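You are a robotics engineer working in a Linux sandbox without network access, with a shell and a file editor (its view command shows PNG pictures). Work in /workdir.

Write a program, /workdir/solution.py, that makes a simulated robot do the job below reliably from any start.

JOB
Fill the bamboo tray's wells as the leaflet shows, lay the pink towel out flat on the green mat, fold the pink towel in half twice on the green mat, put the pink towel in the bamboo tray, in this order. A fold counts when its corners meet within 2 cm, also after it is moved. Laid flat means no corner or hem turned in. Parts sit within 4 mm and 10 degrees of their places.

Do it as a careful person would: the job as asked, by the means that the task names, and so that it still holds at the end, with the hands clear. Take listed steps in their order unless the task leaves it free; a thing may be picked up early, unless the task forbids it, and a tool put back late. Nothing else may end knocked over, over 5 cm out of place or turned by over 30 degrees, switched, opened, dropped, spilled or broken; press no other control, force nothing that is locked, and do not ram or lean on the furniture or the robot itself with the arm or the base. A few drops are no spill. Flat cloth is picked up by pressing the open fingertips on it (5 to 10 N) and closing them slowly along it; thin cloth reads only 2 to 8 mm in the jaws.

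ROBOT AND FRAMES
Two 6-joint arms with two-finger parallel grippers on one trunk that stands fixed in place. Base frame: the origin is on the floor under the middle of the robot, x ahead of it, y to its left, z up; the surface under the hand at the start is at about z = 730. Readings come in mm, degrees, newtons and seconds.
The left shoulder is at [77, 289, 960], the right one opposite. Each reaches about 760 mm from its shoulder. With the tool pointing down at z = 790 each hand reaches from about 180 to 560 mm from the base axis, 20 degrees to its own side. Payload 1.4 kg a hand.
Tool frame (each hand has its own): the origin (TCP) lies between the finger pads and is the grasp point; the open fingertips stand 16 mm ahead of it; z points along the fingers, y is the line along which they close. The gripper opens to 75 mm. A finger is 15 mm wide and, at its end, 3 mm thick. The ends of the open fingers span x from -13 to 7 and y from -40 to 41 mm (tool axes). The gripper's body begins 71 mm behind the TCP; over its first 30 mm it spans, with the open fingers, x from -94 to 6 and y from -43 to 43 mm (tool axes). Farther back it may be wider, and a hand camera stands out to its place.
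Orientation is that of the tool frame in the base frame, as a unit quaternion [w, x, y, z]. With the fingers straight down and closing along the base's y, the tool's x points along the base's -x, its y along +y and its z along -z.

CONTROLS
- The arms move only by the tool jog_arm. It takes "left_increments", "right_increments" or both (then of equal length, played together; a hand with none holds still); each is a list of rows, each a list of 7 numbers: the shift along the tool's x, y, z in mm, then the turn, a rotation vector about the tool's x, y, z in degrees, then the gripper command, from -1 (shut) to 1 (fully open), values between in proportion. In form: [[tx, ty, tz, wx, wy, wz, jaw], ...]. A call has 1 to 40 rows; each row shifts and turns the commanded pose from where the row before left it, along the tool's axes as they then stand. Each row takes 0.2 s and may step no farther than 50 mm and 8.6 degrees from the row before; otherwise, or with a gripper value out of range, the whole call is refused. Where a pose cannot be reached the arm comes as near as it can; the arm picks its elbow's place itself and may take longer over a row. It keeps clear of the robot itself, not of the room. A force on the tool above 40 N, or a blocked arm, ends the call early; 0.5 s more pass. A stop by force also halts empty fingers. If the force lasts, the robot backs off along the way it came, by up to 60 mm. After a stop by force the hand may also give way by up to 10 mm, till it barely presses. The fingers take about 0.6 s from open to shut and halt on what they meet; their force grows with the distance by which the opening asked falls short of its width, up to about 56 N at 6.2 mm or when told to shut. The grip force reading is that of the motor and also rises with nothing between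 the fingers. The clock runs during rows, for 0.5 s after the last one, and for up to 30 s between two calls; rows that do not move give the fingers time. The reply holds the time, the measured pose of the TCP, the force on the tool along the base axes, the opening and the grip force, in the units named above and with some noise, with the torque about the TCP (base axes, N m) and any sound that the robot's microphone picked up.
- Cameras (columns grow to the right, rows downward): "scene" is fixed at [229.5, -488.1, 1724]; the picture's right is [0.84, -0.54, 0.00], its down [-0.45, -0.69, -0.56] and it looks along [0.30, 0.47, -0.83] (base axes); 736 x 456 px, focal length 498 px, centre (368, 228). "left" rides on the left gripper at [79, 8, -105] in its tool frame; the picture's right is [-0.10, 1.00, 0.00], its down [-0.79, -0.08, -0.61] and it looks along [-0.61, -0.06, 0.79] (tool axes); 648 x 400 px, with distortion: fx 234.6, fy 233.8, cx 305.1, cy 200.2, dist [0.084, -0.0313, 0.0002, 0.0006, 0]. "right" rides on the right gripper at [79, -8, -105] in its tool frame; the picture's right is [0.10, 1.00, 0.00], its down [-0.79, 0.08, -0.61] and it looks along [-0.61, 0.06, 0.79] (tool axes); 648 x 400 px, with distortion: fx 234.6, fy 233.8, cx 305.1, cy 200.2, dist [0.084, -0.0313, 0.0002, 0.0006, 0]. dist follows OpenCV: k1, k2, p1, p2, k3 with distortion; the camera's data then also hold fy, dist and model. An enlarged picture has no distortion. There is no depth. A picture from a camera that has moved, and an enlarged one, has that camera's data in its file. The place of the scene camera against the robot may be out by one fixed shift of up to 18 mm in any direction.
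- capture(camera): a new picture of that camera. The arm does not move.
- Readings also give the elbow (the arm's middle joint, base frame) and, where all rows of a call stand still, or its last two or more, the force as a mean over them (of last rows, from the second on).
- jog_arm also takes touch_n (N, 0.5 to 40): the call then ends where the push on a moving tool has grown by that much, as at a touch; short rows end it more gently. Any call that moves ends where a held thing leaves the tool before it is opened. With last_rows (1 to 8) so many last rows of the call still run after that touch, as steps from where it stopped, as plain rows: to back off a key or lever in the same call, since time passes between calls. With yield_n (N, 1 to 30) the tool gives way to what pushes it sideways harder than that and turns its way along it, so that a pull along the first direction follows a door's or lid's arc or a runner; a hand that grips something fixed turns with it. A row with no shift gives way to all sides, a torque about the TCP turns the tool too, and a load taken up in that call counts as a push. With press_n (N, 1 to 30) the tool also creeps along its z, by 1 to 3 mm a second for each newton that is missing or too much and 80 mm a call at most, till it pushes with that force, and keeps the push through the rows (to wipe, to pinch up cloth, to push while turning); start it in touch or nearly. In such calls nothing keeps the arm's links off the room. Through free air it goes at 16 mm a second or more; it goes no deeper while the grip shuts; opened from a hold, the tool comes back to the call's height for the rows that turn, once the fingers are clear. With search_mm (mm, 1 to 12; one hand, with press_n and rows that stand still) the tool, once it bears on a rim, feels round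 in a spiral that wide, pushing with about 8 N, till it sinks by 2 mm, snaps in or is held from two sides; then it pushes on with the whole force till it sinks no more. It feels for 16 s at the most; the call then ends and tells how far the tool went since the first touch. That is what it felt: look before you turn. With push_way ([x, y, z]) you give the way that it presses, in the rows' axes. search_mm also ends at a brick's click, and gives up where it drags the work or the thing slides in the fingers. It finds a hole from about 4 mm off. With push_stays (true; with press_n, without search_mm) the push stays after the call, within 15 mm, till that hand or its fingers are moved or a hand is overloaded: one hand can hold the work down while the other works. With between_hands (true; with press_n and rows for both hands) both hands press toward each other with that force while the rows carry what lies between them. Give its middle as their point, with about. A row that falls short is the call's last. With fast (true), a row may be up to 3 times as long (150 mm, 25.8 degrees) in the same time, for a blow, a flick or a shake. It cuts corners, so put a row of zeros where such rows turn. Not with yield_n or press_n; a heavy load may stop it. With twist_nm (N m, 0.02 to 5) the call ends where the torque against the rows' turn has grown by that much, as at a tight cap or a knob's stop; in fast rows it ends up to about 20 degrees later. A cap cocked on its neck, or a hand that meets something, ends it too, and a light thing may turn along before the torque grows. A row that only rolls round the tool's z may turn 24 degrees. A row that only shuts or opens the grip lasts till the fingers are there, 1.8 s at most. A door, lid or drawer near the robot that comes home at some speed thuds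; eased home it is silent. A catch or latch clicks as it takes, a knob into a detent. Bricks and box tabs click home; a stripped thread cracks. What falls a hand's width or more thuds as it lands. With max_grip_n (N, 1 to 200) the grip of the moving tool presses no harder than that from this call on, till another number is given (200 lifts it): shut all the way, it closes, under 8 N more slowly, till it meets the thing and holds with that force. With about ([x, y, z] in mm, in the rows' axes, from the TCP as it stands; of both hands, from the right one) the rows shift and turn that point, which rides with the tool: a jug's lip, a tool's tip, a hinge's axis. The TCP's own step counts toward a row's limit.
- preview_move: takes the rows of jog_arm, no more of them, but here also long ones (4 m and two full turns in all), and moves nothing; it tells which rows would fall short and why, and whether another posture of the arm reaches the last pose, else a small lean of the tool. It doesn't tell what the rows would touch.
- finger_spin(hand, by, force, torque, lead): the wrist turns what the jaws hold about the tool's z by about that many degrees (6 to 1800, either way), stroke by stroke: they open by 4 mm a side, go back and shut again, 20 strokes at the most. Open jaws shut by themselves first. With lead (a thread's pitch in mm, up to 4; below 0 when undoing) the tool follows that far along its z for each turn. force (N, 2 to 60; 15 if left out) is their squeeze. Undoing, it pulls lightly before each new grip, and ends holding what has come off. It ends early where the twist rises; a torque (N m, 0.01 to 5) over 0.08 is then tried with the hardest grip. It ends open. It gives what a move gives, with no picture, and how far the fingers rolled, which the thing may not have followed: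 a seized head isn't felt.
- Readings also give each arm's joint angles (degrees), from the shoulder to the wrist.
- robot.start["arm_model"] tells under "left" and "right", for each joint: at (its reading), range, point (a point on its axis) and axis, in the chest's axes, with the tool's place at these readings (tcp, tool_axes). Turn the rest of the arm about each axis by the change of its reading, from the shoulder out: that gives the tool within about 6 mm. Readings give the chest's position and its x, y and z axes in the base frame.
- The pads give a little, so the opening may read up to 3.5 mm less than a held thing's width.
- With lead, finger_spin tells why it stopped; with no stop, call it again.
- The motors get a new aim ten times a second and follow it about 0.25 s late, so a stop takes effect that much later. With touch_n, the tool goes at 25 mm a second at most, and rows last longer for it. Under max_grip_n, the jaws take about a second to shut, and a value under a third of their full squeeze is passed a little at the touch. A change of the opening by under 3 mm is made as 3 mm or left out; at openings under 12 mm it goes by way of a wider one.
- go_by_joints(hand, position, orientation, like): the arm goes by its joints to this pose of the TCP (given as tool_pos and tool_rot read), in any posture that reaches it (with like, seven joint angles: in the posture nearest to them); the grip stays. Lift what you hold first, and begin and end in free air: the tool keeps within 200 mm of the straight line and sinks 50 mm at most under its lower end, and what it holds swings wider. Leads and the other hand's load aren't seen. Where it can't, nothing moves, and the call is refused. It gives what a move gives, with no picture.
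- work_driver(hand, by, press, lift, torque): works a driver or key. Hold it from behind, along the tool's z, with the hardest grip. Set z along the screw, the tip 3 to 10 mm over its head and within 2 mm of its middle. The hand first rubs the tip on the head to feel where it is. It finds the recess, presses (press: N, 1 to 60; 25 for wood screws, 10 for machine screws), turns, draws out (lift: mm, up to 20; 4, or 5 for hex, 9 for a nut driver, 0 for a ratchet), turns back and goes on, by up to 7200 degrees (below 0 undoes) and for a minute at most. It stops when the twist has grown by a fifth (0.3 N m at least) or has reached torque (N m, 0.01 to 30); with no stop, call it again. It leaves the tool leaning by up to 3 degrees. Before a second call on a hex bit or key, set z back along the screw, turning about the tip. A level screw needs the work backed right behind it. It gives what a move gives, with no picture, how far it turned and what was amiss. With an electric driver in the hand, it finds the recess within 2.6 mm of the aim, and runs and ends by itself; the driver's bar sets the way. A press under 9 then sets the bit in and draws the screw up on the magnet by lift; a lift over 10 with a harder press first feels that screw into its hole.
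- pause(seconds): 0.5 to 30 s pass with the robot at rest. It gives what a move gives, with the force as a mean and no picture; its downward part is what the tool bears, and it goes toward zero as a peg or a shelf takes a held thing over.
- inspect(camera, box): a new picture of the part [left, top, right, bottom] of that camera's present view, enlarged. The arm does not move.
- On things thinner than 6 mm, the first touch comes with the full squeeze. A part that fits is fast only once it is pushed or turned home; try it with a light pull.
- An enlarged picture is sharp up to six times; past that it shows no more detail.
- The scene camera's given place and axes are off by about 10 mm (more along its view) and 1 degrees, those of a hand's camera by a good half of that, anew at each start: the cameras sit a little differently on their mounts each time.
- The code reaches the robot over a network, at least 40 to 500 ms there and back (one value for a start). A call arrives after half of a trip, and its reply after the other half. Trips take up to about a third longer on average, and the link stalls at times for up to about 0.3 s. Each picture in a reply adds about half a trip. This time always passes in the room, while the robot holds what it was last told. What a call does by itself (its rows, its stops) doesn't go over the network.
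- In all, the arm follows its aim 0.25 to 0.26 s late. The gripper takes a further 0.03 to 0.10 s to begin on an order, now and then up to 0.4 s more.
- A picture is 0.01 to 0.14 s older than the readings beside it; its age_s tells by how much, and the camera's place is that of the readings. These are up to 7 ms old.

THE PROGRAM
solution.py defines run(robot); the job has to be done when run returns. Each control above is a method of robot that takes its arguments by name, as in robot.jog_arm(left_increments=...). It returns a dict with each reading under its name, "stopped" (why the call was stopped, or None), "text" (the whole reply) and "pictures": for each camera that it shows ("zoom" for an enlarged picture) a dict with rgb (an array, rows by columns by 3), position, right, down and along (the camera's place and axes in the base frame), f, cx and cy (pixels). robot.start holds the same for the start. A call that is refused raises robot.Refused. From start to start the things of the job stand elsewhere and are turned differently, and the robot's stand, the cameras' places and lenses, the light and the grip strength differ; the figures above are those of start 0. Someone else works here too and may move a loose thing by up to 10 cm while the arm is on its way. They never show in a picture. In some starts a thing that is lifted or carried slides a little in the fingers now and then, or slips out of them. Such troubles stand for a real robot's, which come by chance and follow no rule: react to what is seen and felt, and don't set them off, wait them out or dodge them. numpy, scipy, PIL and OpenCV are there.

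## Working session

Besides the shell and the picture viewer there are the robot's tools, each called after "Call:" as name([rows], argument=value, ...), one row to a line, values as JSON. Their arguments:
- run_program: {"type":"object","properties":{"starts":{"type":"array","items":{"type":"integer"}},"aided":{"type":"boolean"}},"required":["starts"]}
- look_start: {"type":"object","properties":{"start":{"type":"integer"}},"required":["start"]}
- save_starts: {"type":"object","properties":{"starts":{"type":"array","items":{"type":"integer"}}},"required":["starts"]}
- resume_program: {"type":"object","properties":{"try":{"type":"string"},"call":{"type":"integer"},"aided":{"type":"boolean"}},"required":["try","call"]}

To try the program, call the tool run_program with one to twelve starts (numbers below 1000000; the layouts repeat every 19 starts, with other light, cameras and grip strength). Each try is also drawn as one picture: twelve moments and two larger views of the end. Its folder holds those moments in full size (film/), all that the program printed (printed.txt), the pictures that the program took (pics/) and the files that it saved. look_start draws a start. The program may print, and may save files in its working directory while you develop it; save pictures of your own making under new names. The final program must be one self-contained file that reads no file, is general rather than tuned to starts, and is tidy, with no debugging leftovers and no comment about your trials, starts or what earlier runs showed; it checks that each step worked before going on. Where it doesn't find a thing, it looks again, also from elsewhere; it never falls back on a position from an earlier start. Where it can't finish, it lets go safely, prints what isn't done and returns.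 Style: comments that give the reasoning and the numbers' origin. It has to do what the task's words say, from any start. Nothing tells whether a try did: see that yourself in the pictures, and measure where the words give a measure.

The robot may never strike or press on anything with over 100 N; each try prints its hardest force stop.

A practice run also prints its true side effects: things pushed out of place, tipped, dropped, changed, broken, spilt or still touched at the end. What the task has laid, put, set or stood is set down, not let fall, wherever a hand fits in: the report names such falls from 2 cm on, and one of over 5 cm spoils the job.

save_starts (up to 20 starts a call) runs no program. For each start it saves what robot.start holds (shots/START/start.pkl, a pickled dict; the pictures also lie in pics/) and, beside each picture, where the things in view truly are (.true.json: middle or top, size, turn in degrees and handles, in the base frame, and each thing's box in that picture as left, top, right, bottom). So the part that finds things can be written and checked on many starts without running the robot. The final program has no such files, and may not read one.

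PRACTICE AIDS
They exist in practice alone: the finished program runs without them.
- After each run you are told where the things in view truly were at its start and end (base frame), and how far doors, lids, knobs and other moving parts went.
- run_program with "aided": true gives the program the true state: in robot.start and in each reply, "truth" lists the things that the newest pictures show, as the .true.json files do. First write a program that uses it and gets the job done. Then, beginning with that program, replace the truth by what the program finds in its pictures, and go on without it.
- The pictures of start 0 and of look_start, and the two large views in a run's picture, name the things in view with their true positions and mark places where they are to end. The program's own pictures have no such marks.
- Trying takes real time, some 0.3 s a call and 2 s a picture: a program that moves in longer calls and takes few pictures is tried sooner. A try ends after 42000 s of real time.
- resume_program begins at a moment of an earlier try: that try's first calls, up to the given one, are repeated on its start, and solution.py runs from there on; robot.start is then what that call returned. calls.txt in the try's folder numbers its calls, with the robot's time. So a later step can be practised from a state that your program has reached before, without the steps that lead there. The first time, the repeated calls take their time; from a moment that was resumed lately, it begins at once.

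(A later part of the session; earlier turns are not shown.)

```bash
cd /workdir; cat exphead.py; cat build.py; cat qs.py
```

```text
def corners(): return truth('pink towel','own_corners')
def tw(tag):
    if not _D['truth']: return
    C=corners(); note('TOWEL',tag,C.round().astype(int).tolist(),truth('pink towel','lies_open'),'top',truth('pink towel','top_z'),'sides',[int(length(C[i]-C[(i+1)%4])) for i in range(4)],[int(length(C[i]-C[i+2])) for i in range(2)])
def shot(rig,tag,P=None,rad=330):
    scene(rig,tag,corners().mean(0) if P is None else P,rad); tw(tag)
def ccal(rig): return to_base(rig.calibration.mat,corners()-at_height(truth('green mat','top'),0))
def own(rig,hand,tag): keep(tag,rig.snap(hand,(145,50,465,250)))
def park(rig,h): rig.travel({h:mirrored(h,(330,300,1230),0,45,0)})
NAMES=['base coat bottle','colour coat bottle','gloss coat bottle','nail oil bottle','sanding block']
USE_TRUTH=[False]
def dev_in_tray(rig,name):
    """true place of a thing, carried over to the calibration's frame by way of the tray"""
    T=truth('bamboo tray'); tp=vec(T[0],T[1],float(truth('bamboo tray','yaw')))
    for t in _D['truth']:
        if t['name']=='bamboo tray' and 'centre' in t: tp[2]=t['yaw']
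    return to_base(rig.calibration.tray,from_base(tp,truth(name)))
def dev_spots(rig,spots,first=0):
    if not _D['truth'] or any(truth(n) is None for n in NAMES): return spots
    tr=[dev_in_tray(rig,n)-37*Z for n in NAMES[first:first+len(spots)]]
    note('SPOTERR',[((f-t)[:2].round().astype(int).tolist(),round(float(s),2)) for (f,s),t in zip(spots,tr)])
    return [(at_height(t,ground_at(rig.calibration.tray,t)),1) for t in tr] if USE_TRUTH[0] else spots
def dev_held(rig,held,tag,number=None,look=False):
    f=held.foot(); s=''; t=''
    if number is not None: s=(f-well_of(rig.calibration,number))@turn(Z*rig.calibration.tray[2])
    if look and _D['truth']:
        n=NAMES[PARTS.index(held.part)]
        t=('true centre-model',(dev_in_tray(rig,n)-37*Z-f)@rig.pose(held.hand)[1],'tilt',truth(n,'tilt'))
    note('HELD',tag,'w',rig.width[held.hand],held.foot_in_tool if tag=='gripped' else s,'F',rig.reply.get(held.hand+'_ft_force'),*t)
def variant(**d):
    L=open('/workdir/queue.txt').read().strip().split('\n'); open('/workdir/queue.txt','w').write('\n'.join(L[1:]))
    v=eval('dict('+L[0]+')'); note('VAR',v); d.update(v); return type('V',(),d)
def old(rig): rig.calibration.empty_wells=set(range(5)); rig.standing=[(0,0,*TRAY_HALF)]
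def quad(tag,ref=0,order=(0,3,2,1),way=Y):
    """corners from bottom to top: (along way, across, height)"""
    C=corners(); s=np.cross(way,Z); P=C[:,:2]; mx=max(length(P[i]-P[j]) for i in range(4) for j in range(4))
    note('Q',tag,*[(int(round((C[k]-C[ref])@way)),int(round((C[k]-C[ref])@s)),int(C[k][2]-730)) for k in order],'max',int(round(mx)),'ref',C[ref][:2].round())
def dev_quad(tag,way):
    if not _D['truth']: return
    C=corners(); o=np.argsort(C[:,2]); s=np.cross(way,Z); P=C[:,:2]; mx=max(length(P[i]-P[j]) for i in range(4) for j in range(4))
    note('Q',tag,*[(int(round((C[k]-C[o[0]])@way)),int(round((C[k]-C[o[0]])@s)),int(C[k][2]-730)) for k in o],'max',int(round(mx)))
def dev_pinch(rig,hand,tag,p):
    s=''
    if tag=="shut": keep(tag,rig.snap(hand),tip=tip_of(rig,hand),width=rig.width[hand])
    if _D['truth'] and tag!='above':
        C=ccal(rig); t=tip_of(rig,hand); A=rig.pose(hand)[1]; h=unit(at_height(-A[:,0],0))
        for k in np.argsort(length(C-t))[:2]:
            if length(C[k]-t)<170: s+=f' c{k}'+str(vec((C[k]-t)@h,(C[k]-t)@np.cross(Z,h),C[k][2]-730).round())
    if tag!='above': note('PINCH',hand,tag,tip_of(rig,hand)-p,'w',rig.width[hand],s)
def dev_hang(rig):
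    for hand in HANDS:
        keep('hang',rig.snap(hand),tip=tip_of(rig,hand),width=rig.width[hand])
    if not _D['truth']: return True
    for hand in HANDS:
        C=ccal(rig); t=tip_of(rig,hand)
        note('HANG',hand,*[f'c{k}'+str((C[k]-t).round())+f' {length(C[k]-t):.0f}' for k in np.argsort(length(C-t))[:2]])
    return True
def dev_sheet(rig,done,cloth,sh):
    note('SHEET',done,'area',int(cloth.area/1000),'L',sh.lengths.round(),'W',sh.widths.round(),'gaps',sh.gaps.ravel().round(),'wav',round(float(sh.waviness),1),'mid',sh.middle[:2].round(),'dir',round(bearing(sh.along)))
    if not _D['truth']: return
    tw('seen'); C=corners()
    if done==1:
        for k in np.argsort(C[:,2])[:4]:
            j=min((j for j in range(4) if j!=k),key=lambda j:length(C[j]-C[k]))
            if (C[j][2],j)>(C[k][2],k): note('F1',round(float((C[j]-C[k])@sh.along)),round(float((C[j]-C[k])@sh.across)))
    if done>=2: dev_quad('seen',sh.along)
def dev_look(rig,tag,along,hand='left'):
    if _D['truth']: keep(tag,rig.snap(hand),tip=tip_of(rig,hand),width=rig.width[hand]); dev_quad(tag,along)
def dev_end(rig,strip,guess,seen,swing):
    if not _D['truth']: return
    C=ccal(rig); A=np.stack([strip.along,strip.across]).T; _KEPT[-1].update(tag='end',tip=tip_of(rig,'left'),width=rig.width['left'])
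    note('END','drag',(strip.corners[1,0]-seen)@strip.along,'w',rig.width['left'],'seen-guess',(seen-guess)@A,'swing',swing,'true-seen',[((C[k]-seen)@A).round() for k in np.argsort(C[:,2])[:2]])
def qpinch(rig,hand,point,axes,opening,force):
    rig.travel({hand: tip_pose(point + 60 * Z, axes)}, {hand: opening})
    above = tip_pose(point + (18 + 10 * abs(axes[2, 0]) + opening / 2 * abs(axes[2, 1])) * Z, axes)
    rig.move({hand: [above]}, 120, {hand: opening}); rig.settle({hand: above}, within=1.5, tries=2)
    for _ in range(4):
        before = tip_of(rig, hand)[2]
        press_down(rig, hand, force, [opening] * 8)
        if tip_of(rig, hand)[2] > before - 1.5 or tip_of(rig, hand)[2] < MAT_Z + 2: break
    openings = np.linspace(opening, 0, 9)[1:]
    while len(openings) and not press_down(rig, hand, force, openings):
        openings = openings[1:][openings[1:] < rig.width[hand] - 2]
def dev_regrip(rig,hand,force):
    g=lambda:(rig.width[hand],rig.reply[hand+'_gripper_force'])
    if rig.width[hand]<1 or g()[1]>30: return
    a=g(); rig.grip({hand:0},max_grip_n=45); b=g(); c=None
    if b[1]<30:
        rig.grip({hand:0},max_grip_n=200); press_down(rig,hand,force,[14,0,0]); c=g()
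    note('REGRIP',a,b,c)
def dev_fold(rig,tag):
    if not _D['truth']: return True
    C=ccal(rig); s=''
    for h in HANDS:
        t=tip_of(rig,h); ks=[k for k in range(4) if (C[k][1]>C[:,1].mean())==(h=='left')]
        if tag=='hang': _D[h]=sorted(ks,key=lambda k:length(C[k]-t))
        a,b=_D[h]; s+=f' | {h[0]} w{rig.width[h]} '+(f'held{(C[a]-t).round()} ' if tag in('hang','down') else '')+(f'top-bot {(C[a]-C[b])[:2].round()} z{C[a][2]-730:.0f},{C[b][2]-730:.0f}' if tag in('down','free') else f'low{(C[b]-730*Z).round()}')
    note('FOLD',tag,s)
    if hasattr(rig,'scene0') and tag in _D.get('show',()): scene(rig,tag,at_height(C.mean(0),780),300)
    return True
def dev_below(rig,below):
    if _D['truth']: note('BELOW',*[None if below[h] is None else (below[h]-ccal(rig)[_D[h][1]]).round() for h in HANDS])
def dev_span(rig,tag):
    note('SPAN',tag,length(tip_of(rig,'left')-tip_of(rig,'right')),*[(rig.width[h],rig.reply[h+'_gripper_force'],rig.reply[h+'_ft_force'][1]) for h in HANDS]); tw(tag); return True
def dev_f1(rig,tag):
    note('LEAN',*[round(float(np.degrees(np.arcsin(-rig.pose(h)[1][0,2])))) for h in HANDS])

def eye_pose(rig,hand,eye,target):
    m,ma=rig.calibration.camera_in_tool(hand); best=None
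    for h,p,r in itertools.product(range(-180,180,15),range(-30,51,10),(0,-20,20,-40,40)):
        A=attitude(h,p,r); P=eye-A@m; l=(target-eye)@A@ma
        if l[2]<=0: continue
        ac,dn=l[0]/l[2],l[1]/l[2]
        if abs(ac)>0.8 or not -0.6<dn<-0.25 or (P+A@TIP)[2]<MAT_Z+45: continue
        c=abs(ac)*30+abs(p)/2+abs(r)/2+abs(wrap(h-bearing(-rig.pose(hand)[1][:,0])))/10
        if (best is None or c<best[0]) and rig.room(hand,P,A)>1: best=c,P,A
    return best and best[1:]
def dev_views(rig,hand,corner,along):
    if not _D['truth']: return
    corner=at_height(ccal(rig).mean(0),MAT_Z+12); across=np.cross(along,Z); d=0.8*along-0.6*across
    for tag,out,up in (('T',30,230),('B',190,220)):
        pose=eye_pose(rig,hand,corner+out*d+up*Z,corner)
        if pose is None: note('noview',tag); continue
        rig.travel({hand:pose},{hand:75},rest=2)
        p=rig.look(hand); _KEPT[-1].update(tag='v'+tag,along=along)
        pts=[corner+a*along+b*across+z*Z for a in(-60,35) for b in(-35,60) for z in(-12,20)]
        rig.close_up(p,pts,2); _KEPT[-1].update(tag='z'+tag,along=along)
def last_cloth(run,call,rig):
    K=_pk.load(open(f'/workdir/runs/{run}/kept.pkl','rb')); d=[k for k in K if k['tag']=='cloth' and k['n']<=call][-1]
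    c=Cloth.__new__(Cloth); c.outline=d['outline']; c.area=d['area']; c.z=d['outline'][0,2]; c.mat=rig.calibration.mat.copy(); return c
def layers(): 
    if 'order' not in _D: _D['order']=np.argsort(corners()[:,2])
    return _D['order']
def lq(tag,way):
    C=corners(); o=layers(); s=np.cross(way,Z); P=C[:,:2]; mx=max(length(P[i]-P[j]) for i in range(4) for j in range(4))
    note('Q',tag,*[(int(round((C[k]-C[o[0]])@way)),int(round((C[k]-C[o[0]])@s)),int(C[k][2]-730)) for k in o],'max',int(round(mx)))

import random as _rnd
_R=_rnd.SystemRandom(); FORCE=[1]
def dev_accept(rig,done,sheet,moves_left):
    if done==0: note('FLAT')
    if done<2: return True
    if FORCE[0]>0 and moves_left>MOST_MOVES-12: FORCE[0]-=1; corners_apart(rig,sheet,MAT_Z); return False
    return True
import sys,glob,re
mode=sys.argv[1] if len(sys.argv)>1 else 'dev'
parts=sorted(glob.glob('p[1-8]_*.py'))
body=''.join(open(p).read() for p in parts)
if mode=='final':
    src=open('p0_doc.py').read()+body+open('p9_run.py').read()
    src=''.join(l for l in src.splitlines(True) if not l.rstrip().endswith('# DEV'))
else:
    src=open('devhead.py').read()+body+open('exphead.py').read()+open('p9_run.py' if mode=='dev' else mode).read()
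    src+='''
_run=run
def run(robot):
    try: _run(robot)
    except Exception as e: note(_tb.format_exc()); print('EXC',repr(e)[:200])
    finally: finish()
'''
open('solution.py','w').write(src); compile(src,'solution.py','exec')
open('lib.py','w').write('def note(*a):\n    if VERBOSE[0]: print(*a)\nVERBOSE=[0]\ndef keep(*a,**k): pass\n'+body)
"""qs.py run...: one line per fold attempt"""
import re,glob,sys
for f in sorted(sum((glob.glob(f'runs/{r}_*/log.txt') for r in sys.argv[1:]),[])):
    L=open(f).read().split('\n'); out=f.split('/')[1][2:].replace('start','')
    for l in L:
        t=l.split(' ',2)[-1]
        q=lambda:' '.join(f'{a},{b}' for a,b,c in re.findall(r'\((-?\d+), (-?\d+), (-?\d+)\)',t)[1:])+' m'+t.split('max ')[1]
        if t.startswith('VAR'): out+=' '+t[4:].replace('skew ','k')
        elif t.startswith('PAIR'): pass
        elif t.startswith('TOW '): out+=' T'
        elif t.startswith('SPREAD'): out+=' '+('O' if 'True' in t else 'I')+('' if '(27, 27)' in t or '(' not in t else t[t.index('('):].replace(' ',''))
        elif t.startswith('HEAD'): out+=' H'+t.split()[1]+':'
        elif t.startswith('SCRAMBLE'): out+=' |'+t.split()[1]
        elif t.startswith('SLIPPED'): out+='slip'
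        elif t.startswith('RIM'): out+=' rim'
        elif t.startswith('FLAT'): out+='*'
        elif t.startswith('LEAN'): out+=' |F'
        elif t.startswith('F1'): out+=' '+','.join(t.split()[1:])
        elif t.startswith('W '): pass
        elif t.startswith('Q unrolled'): out+=' |U '+q()
        elif t.startswith('Q before'): out+=' |B '+q()
        elif t.startswith('Q free'): out+=' |T '+q()
        elif t.startswith('GAP'): out+=' g'+t.split()[1]
        elif t.startswith('UNDO'): out+=' ||undo'+t.split()[2]
        elif t.startswith('BACK'): out+=' BACK'+t.split()[1]
        elif t.startswith('SHAKE'): out+=' H'
        elif t.startswith('END drag'): out+=' d%.0f'%float(t.split()[2])
        elif t.startswith('OPEN'): out+=' O'
        elif t.startswith('ONE'): out+=' ONE'
        elif t.startswith('SHEET 0'): out+=' '+t.split()[3]
        elif t.startswith('TROUBLE'): out+=' !'
    print(out)
```

```bash
cd /workdir; awk '/^# The pinch for the second fold/,/^def plan_packet/' p6_095.txt; awk '/^def fold_along/,/^# The pinch for the second/' p6_095.txt | head -60; python qs.py 095 102 104 | cut -c1-330
```

```text
# The pinch for the second fold: its distance from the strip's end and from its open side, and the
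# opening. The outer fingertip just bears on the hems. Ten millimetres farther in, the flap beyond
# the jaws would be too heavy to unroll when it is let go.
FLAP_INSET, FLAP_SIDE, FLAP_OPENING = 30, 60, 54


def fold_across(rig, cloth, strip):
    """The second fold. The left hand pinches a ridge across both layers at the strip's right end
    and turns that end over onto the left one. False if it cannot reach."""
    def inside(corner, hem, inset):
        return corner + FLAP_SIDE * hem + inset * np.cross(Z, hem)

    def aim(picture, point):
        corner, hem = corner_seen(picture, mat, strip.corners[0, 0] + point - plan.point, -strip.along, hems[0])
        note("AIM", (inside(corner, hem, FLAP_INSET) - point) @ np.stack([strip.along, strip.across]).T, wrap(bearing(hem) - bearing(hems[0])))  # DEV
        return inside(corner, hem, FLAP_INSET), wrap(bearing(hem) - bearing(hems[0]))

    # The strip is a little bowed, so each end is reckoned from its own hem.
    mat, hems = rig.calibration.mat, unit(strip.corners[:, 1] - strip.corners[:, 0])
    plan = plan_pinch(rig, "left", inside(strip.corners[0, 0], hems[0], FLAP_INSET), bearing(hems[0]))
    if plan.cost == math.inf:
        return False
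    rig.travel({"right": rest_pose("right")})
    if not pinch(rig, cloth, plan, FLAP_OPENING, 10, 200, aim):
        return True
    start, axes = at_height(tip_of(rig, "left"), MAT_Z), rig.pose("left")[1]

    def way(corner, hem, *stages):
        """Let go, the ridge and the flap beyond it unroll by their length less what has slipped
        under the fingertips. The farther the hand leans over, the less the two layers part in doing
        so; 55 degrees is all that the gripper's body allows at the table."""
        goal = inside(corner, hem, 11.5 - FLAP_INSET - FLAP_OPENING / 2)
        return [(start + part * (goal - start) + z * Z, leaning(attitude(bearing(heading)), np.cross(heading, Z), lean))
                for part, z, lean in stages for heading in [(1 - part) * -axes[:, 0] + part * hem]]

    # The pinch and the turning drag the strip by about 15 mm, so its left end is measured when the
    # hand is nearly there.
    corner = strip.corners[1, 0] + start - plan.point - 15 * strip.along
    if not (bring(rig, {"left": [(start + 12 * strip.along + 35 * Z, axes)]}, 70)
            and bring(rig, {"left": way(corner, hems[1], (0.2, 88, 16), (0.45, 110, 38), (0.75, 82, 55),
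                                        (0.9, 52, 55), (0.99, 36, 55))}, 100, rest=2)):
        return True
    guess = corner  # DEV
    corner, hem = corner_seen(rig.look("left"), mat, corner, strip.along, hems[1])
    dev_end(rig, strip, guess, corner, wrap(bearing(hem) - bearing(hems[1])))  # DEV
    down, = way(corner, hem, (1, 23, 55))
    if bring(rig, {"left": [down]}, 40, rest=1):
        rig.settle({"left": within_reach(rig, "left", *down)}, 2, 2)
        note("W", rig.width["left"], tip_of(rig, "left") - down[0]); dev_look(rig, "down", strip.along)  # DEV
        let_go(rig, ["left"])
        dev_look(rig, "unrolled", strip.along)  # DEV
        dev_views(rig, "left", corner, np.cross(Z, hem))  # DEV
    return True


# The packet is pinched this far off its middle, toward the side with the four corners; any farther
# from the jaws, the lowest of them would droop and be turned under when it is laid down.
OFF_MIDDLE = 16


def plan_packet(rig, hems, along):
def fold_along(rig, cloth, sheet, work):
    """The first fold. Each hand pinches the middle of a short hem; lifted, the halves hang side by
    side, and they are laid down away from the robot. False if the hands cannot reach the hems."""
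    def middle(picture, point):
        """An error here counts twice in the fold, so the hem is measured again from close by."""
        ends = [hem_seen(picture, rig.calibration.mat, point, side * sheet.across, 8) for side in (1, -1)]
        note("HEM", [end and (end[0] - point) @ sheet.across for end in ends])  # DEV
        whole = all(ends) and abs(length(ends[0][0] - ends[1][0]) - TOWEL_SHORT) < 16
        return (ends[0][0] + ends[1][0]) / 2 if whole else point, 0

    plans = [plan_pinch(rig, hand, end - 14 * SIDE[hand] * sheet.along, bearing(-SIDE[hand] * sheet.along) + SKEW)
             for hand, end in zip(HANDS, sheet.corners.mean(1)[::-1])]
    if max(plan.cost for plan in plans) == math.inf:
        return False
    rig.travel({"right": rest_pose("right")})
    if all(pinch(rig, cloth, plan, 50, 8, 260, middle) for plan in plans):
        span = length((tip_of(rig, "left") - tip_of(rig, "right"))[:2])

        def way(*stages):
            return {hand: [(to_base(work, (u, SIDE[hand] * span / 2, MAT_Z + z)),
                            leaning(attitude(work[2] - 90 * SIDE[hand]), -toward(work[2]), lean))
                           for u, z, lean in stages] for hand in HANDS}

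        # The hems graze the mat at first, so that they trail instead of curling under. The top
        # layer is on the inside of the bend at the jaws and gains 9 mm there; leaning lessens that.
        if (raise_cloth(rig, HANDS, 40) and raise_cloth(rig, HANDS, 160)
                and bring(rig, way((-30, 155, 0)), 110, rest=3)
                and dev_hang(rig)  # DEV
                and bring(rig, way((-15, 136, 0), (60, 105, 5), (105, 62, 18), (132, 37, 28), (150, 17, 32)), 110, rest=1)):
            dev_f1(rig, "down")  # DEV
            let_go(rig, HANDS, 40)
    return True


# The pinch for the second fold: its distance from the strip's end and from its open side, and the
5_19 k0 36 T 59 110 114 |F -1,-11 2,-5 |U -1,-10 3,-3 -11,1 m15 |B -3,-10 1,-5 -16,-3 m17 |T 11,-5 13,-1 -1,1 m14
5_20 k0 31 T 63 65 114 |F -3,11 0,-8 |U 0,-7 0,-2 -10,6 m16 |B 0,-7 0,-2 -14,4 m17 |T -14,0 2,3 -8,10 m16
5_21 k5 35 T 63 114 |F 0,-9 4,-6 |U 0,-9 -186,-27 -33,0 m188 T 33 T 33 T 32 T 32 T 32 T 46 T 27 T
5_22 k5
5_23 k5 34 T 60 116 |F 4,-11 10,-2 |U 4,-10 -1,-7 -7,-4 m13 |B 3,-11 -4,-10 -11,-7 m15 |T 11,-6 7,-6 3,-1 m13
5_26 k0 30 T 63 115 |F -8,17 6,-7 |U 6,-8 -9,14 -1,1 m27 |B 5,-8 -15,9 -2,0 m26 |T 7,-3 2,8 -11,18 m28
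5_27 k0 34 T 62 114 |F 3,-7 7,-6 |U 2,-7 -11,6 1,2 m18 |B 2,-8 -15,2 1,1 m21 |T -15,1 2,8 -11,11 m18
5_30 k5 34 T 68 113 114 |F 3,-11 8,-7 58 58 57 59 58 T 54 48
5_31 k0 32 T 59 114 |F -2,-8 5,-6 |U -2,-8 -13,3 3,2 m16 |B -4,-7 -17,-1 0,0 m17 |T 9,-2 13,2 0,5 m13
5_32 k5 31 T 59 T 73 115 113 |F -8,13 4,-6 |U 4,-6 -3,-5 -10,6 m18 |B 3,-8 -5,-6 -17,2 m22 |T 12,-9 6,-7 -4,-5 m16
5_33 k0 32 T 62 115 |F -2,-11 4,-8 |U -1,-10 2,-4 -13,0 m15 |B -3,-10 0,-6 -17,-3 m17 |T 1,-6 1,-7 -16,-4 m17
5_36 k0 33 T 73 114 114 |F 0,-16 2,-12 |U 0,-14 -6,-11 -14,1 m21 |B 0,-15 -6,-12 -21,-5 m23 |T -5,-17 -1,-7 -11,0 m18
2_42
2_45 30 T 63 O(44,54),42]A 116* O(44,54),42]B 116* I(34,44,54),35]B 113* |F -4,-15 1,-10 |U -5,-15 19,0 -4,3 m28 g22.7 ||undo3.5 53 I(34,44,54),35]A 117* |F 3,-7 -3,-10 |U -3,-9 6,3 -7,4 m15 g13.4 ||undo3.0 51 I(34,44,54),35]A 114 114 O(34,44,54),35]A 114* |F 1,-10 0,-21 |U 2,21 2,12 -15,15 m21 |B 4,22 1,9 -17,12 m23 |T -6,22 -1
2_47 30 T 59 O(34,44,54),35]B 52 63 O(44,54),42]B 115* O(34,44,54),35]A 115* O(34,44,54),35]B 114* |F -1,15 0,-8 |U 0,-7 5,-12 -8,-3 m16 g14.9 ||undo6.1 53 I(34,44,54),35]B 61 O(34,44,54),35]A 59 O(34,44,54),35]A 60 O(34,44,54),35]B 62 O(34,44,54),35]A 61 I(34,44,54),35]A 50 O(34,44,54),35]A 77 I(34,44,54),35]B 112* |F 0,-14 -6,
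2_48 35 T 55 O(34,44,54),35]A 108 I(34,44,54),35]A 88 O(44,54),42]B 115* 114* I(44,54),42]B 102 I(34,44,54),35]B 92 O(34,44,54),35]A 114* |F 0,-9 4,-9 |U 0,-9 -3,-3 -11,4 m17 g15.9 ||undo2.3 51 I(34,44,54),35]A 92 O(34,44,54),35]B 116* |F 5,-9 -4,-8 |U -4,-7 24,6 3,13 m31 |B -4,-7 23,5 1,9 m29 |T -11,-12 14,-2 -2,10 m27 g3.5
2_50 32 T 62 O(34,44,54),35]A 114* I(34,44,54),35]B 115* O(34,44,54),35]B 115* |F 0,-6 4,-8 |U -1,-7 0,-7 -12,-2 m13 g0.1 ||undo3.4 51 I(34,44,54),35]A 113* |F -1,-13 1,-7 |U 0,-7 26,3 4,11 m28 g22.2 ||undo4.2 50 I(34,44,54),35]B 58 O(34,44,54),35]B 67 I(34,44,54),35]A 112* |F -2,-18 0,-7 |U 1,-6 -1,1 -14,17 m27 |B 0,-7 -3,-1 -2
2_51 30 T 60 O(44,54),42]A 107 106 106 O(34,44,54),35]A
2_52 32 T 63 T 38 T 43 T 45 T 40 T 42 T 49 T 51 T 56 56 56 56 T 56 I(44,54),42]A 72 O(34,44,54),35]A 116* O(34,44,54),35]B 116* I(44,54),42]B 112 T 74 T 73 T 45 T 48 T 41 T 45 T
2_53 31 T 61 O(34,44,54),35]A 116* I(34,44,54),35]B 109 O(34,44,54),35]A 114* I(44,54),42]A 115* |F 3,-12 5,-10 |U 2,-12 7,-7 -10,-3 m17 g16.5 ||undo3.6 51 I(34,44,54),35]A 116* |F 4,-6 -2,-9 |U 22,13 -2,-8 3,18 m32 g19.5 ||undo2.3 51 I(34,44,54),35]A 114 115* |F -3,-14 3,-9 |U -5,-14 22,-7 -3,-3 m27 |B 20,-7 -4,-14 -7,-7 m27 |T
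2_54 30 T 63 O(34,44,54),35]A 114* I(34,44,54),35]B 115* I(34,44,54),35]A 107 O(34,44,54),35]B 102 I(34,44,54),35]A 114* |F -1,-5 -3,-8 |U -2,-6 6,-3 -11,0 m17 g16.2 ||undo3.8 52 I(34,44,54),35]A 110 I(34,44,54),35]A 111 O(34,44,54),35]B 114* |F -2,-12 3,-8 |U -3,-12 -10,-6 -19,0 m20 g18.4 ||undo3.8 49 I(34,44,54),35]A 69 T 39 T
2_55 33 T 71 O(34,44,54),35]B 113* I(44,54),42]A 115* O(34,44,54),35]A 114* |F -1,-8 2,-6 |U -1,-7 0,-6 -17,-4 m17 g16.7 ||undo10.3 27 ||undo11.3 27 ||undo7.3 53 O(34,44,54),35]B 55 O(34,44,54),35]B 43 T 49 O(34,44,54),35]B 59 I(34,44,54),35]A 111 O(34,44,54),35]A 114* |F -3,-9 0,-14 |U -3,-8 25,-4 3,-8 m28 ||undo7.2 39 O(34,44,
2_56 35 T 74 O(44,54),42]A 115 I(34,44,54),35]A 105 T 66 T 69 T 68 T 69 T 69 T 37 T 36 T 53 T 55 T 74 O(34,44,54),35]B 116* I(34,44,54),35]A 106 I(34,44,54),35]A 87 T 59 T 55 T 75 O(34,44,54),35]A 86 O(34,44,54),35]A 91 O(44,54),42]B 97 O(44,54),42]B 115* I(34,44,54),35]B
2_58 31 T 58 60 T 41 T 52 T 63 O(34,44,54),35]B 77 T 77 T 62 T 44 T 41 T 43 T 54 T 49 T 63 64 O(44,54),42]B 72 O(34,44,54),35]B 72 O(34,44,54),35]B 72 O(44,54),42]A 74 T 66 T 76 O(34,44,54),35]A 73 T 65
4_59 34 T 64 O(75,27) 110 O 111 I 113* |F 10,-11 5,-6 d15 |U 5,-6 -2,-14 -16,-9 m21 g12.5 ||undo3.8 57 O 61 I 111 Oslip 61 H 50 O 74 I 108 O 112* |F -1,-10 5,-6 d16 |U -2,-10 -13,-19 -23,-14 m27 g7.4 |B -2,-9 -14,-19 -33,-16 m37 |T 5,-9 -12,-15 -25,-13 m30 g2.9
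4_61 34 T 63 rim rim rim 65 O 114 O 115* |F 3,-13 6,-6 d18 BACK6.7 d17 |U 3,-13 10,-13 -3,-9 m16 g-0.1 ||undo3.3 51 O 65 I 79 O 88 I 114* |F 3,-7 -2,-6 d18 BACK7.6 d5 |U -34,11 -41,5 -19,2 m41 g17.0 |B -35,10 -42,3 -26,0 m42 |T -30,13 -38,3 -18,3 m38 g2.6
4_64 30 T 64 O 115* |F 6,-10 8,-7 d13 |U 5,-9 -1,-7 -9,-2 m16 g7.0 ||undo5.2 55 O 59 I 54 H 49 I 75 O 71 I 113* |F 0,18 3,-14 d18 BACK8.8 d15 |U 2,19 11,3 -1,16 m19 g16.3 |B 2,19 10,1 -5,11 m19 |T 14,25 22,9 10,20 m28 g4.7
4_65 34 T 60 O 114 I 112* |F -14,17 -15,41 d12 |U -13,17 -2,1 -16,43 m46 g2.4 ||undo3.1 47 H 54 I 78 H 46 O 75 H 50 O 83 H 46 O 113* I 112* |F 2,-5 -3,-15 d14 |U -3,-15 -10,-12 -69,-1 m69 |B -2,-15 -9,-13 -18,-12 m22 |T 12,-6 0,-7 -6,-6 m18 |B 10,-9 -2,-7 -8,-5 m18 rim |B 10,-9 -2,-7 -8,-4 m18 rim |B 10,-9 -2,-7 -8,-4 m18 rim |B
4_67 35 T 56 O 109 O 116* |F 7,-4 9,-8 d16 |U 6,-3 -6,-11 -12,-6 m18 g18.3 ||undo3.7 48 I 113* |F 5,-9 8,-11 d14 |U 7,-8 -2,-19 -9,-13 m19 g10.0 |B 6,-8 -3,-21 -15,-15 m23 |T 7,-5 -6,-22 -12,-11 m23 g3.1
4_68
4_69 32 T 57 H 47 H 34 T 23 T 25 T 37 T 27 T 31 T 28 T 24 T 30 T 24 T 33 T 23 T 27 T 37 T 33 T 60 I 105 O 111* |F 2,-14 0,-7 d17 |U 0,-6 -2,0 -9,10 m18 |B 0,-6 -2,-1 -15,7 m20 |T 13,-2 6,4 1,8 m16 g1.6
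4_70 30 T 59 O(27,50) 109 O 111 111 O 112 I 91 H 51 O 89 I 110 O 116* |F 1,-9 7,-4 d13 |U 1,-8 3,-9 -14,-11 m18 g15.0 |B 0,-8 2,-11 -17,-12 m21 |T 10,-12 5,-17 -10,-15 m20 g2.4
4_71 32 T 62 O 107 I 113* |F 4,-10 4,-5 d13 |U 4,-9 -1,-11 -11,-8 m15 g13.5 ||undo4.8 47 I 65 I(27,100) 100 O 116* |F 4,-11 3,-8 d15 |U 3,-7 -8,3 1,-3 m14 g13.8 |B 2,-8 -16,0 -1,-5 m20 |T 16,1 11,-5 -3,-11 m22 g4.2
4_73 29 T 54 O 115* |F 4,-10 8,-6 d14 |U 4,-10 -2,-13 -9,-11 m14 g12.0 ||undo5.0 48 I 63 I 66 I(27,100) 92 I 115* |F 7,-9 5,-8 d15 |U 5,-8 -5,-10 -11,-2 m17 g15.8 |B 6,-8 -5,-10 -13,-4 m19 |T 9,-8 1,-16 -8,-15 m18 g3.2
4_75 35 T 63 O 116* |F 2,-7 8,-2 d16 |U 2,-7 -10,-12 -15,-8 m17 g2.7 ||undo5.0 51 O 65 O(100,27) 61 I 81 O 87 I(27,50) 115* |F -1,-5 5,-7 d15 |U 0,-5 9,-3 -6,5 m17 g-0.7 |B -1,-5 6,-3 -13,1 m20 |T 6,0 12,1 -4,11 m19 g2.1
4_77 28 T 63 O 115* |F 3,-9 6,-6 d19 BACK7.1 d8 |U 3,-9 24,-3 11,-3 m24 g9.0 ||undo4.1 54 O 64 65 I 113* |F -7,-26 -1,-8 d16 |U -1,-8 17,6 -1,16 m24 ||undo4.1 52 O 59 H 26 T 32 T 26 T 45 O 68 O(100,100) 65 I 72 H 42 O 74 I 68 O 70 H 47 H
```

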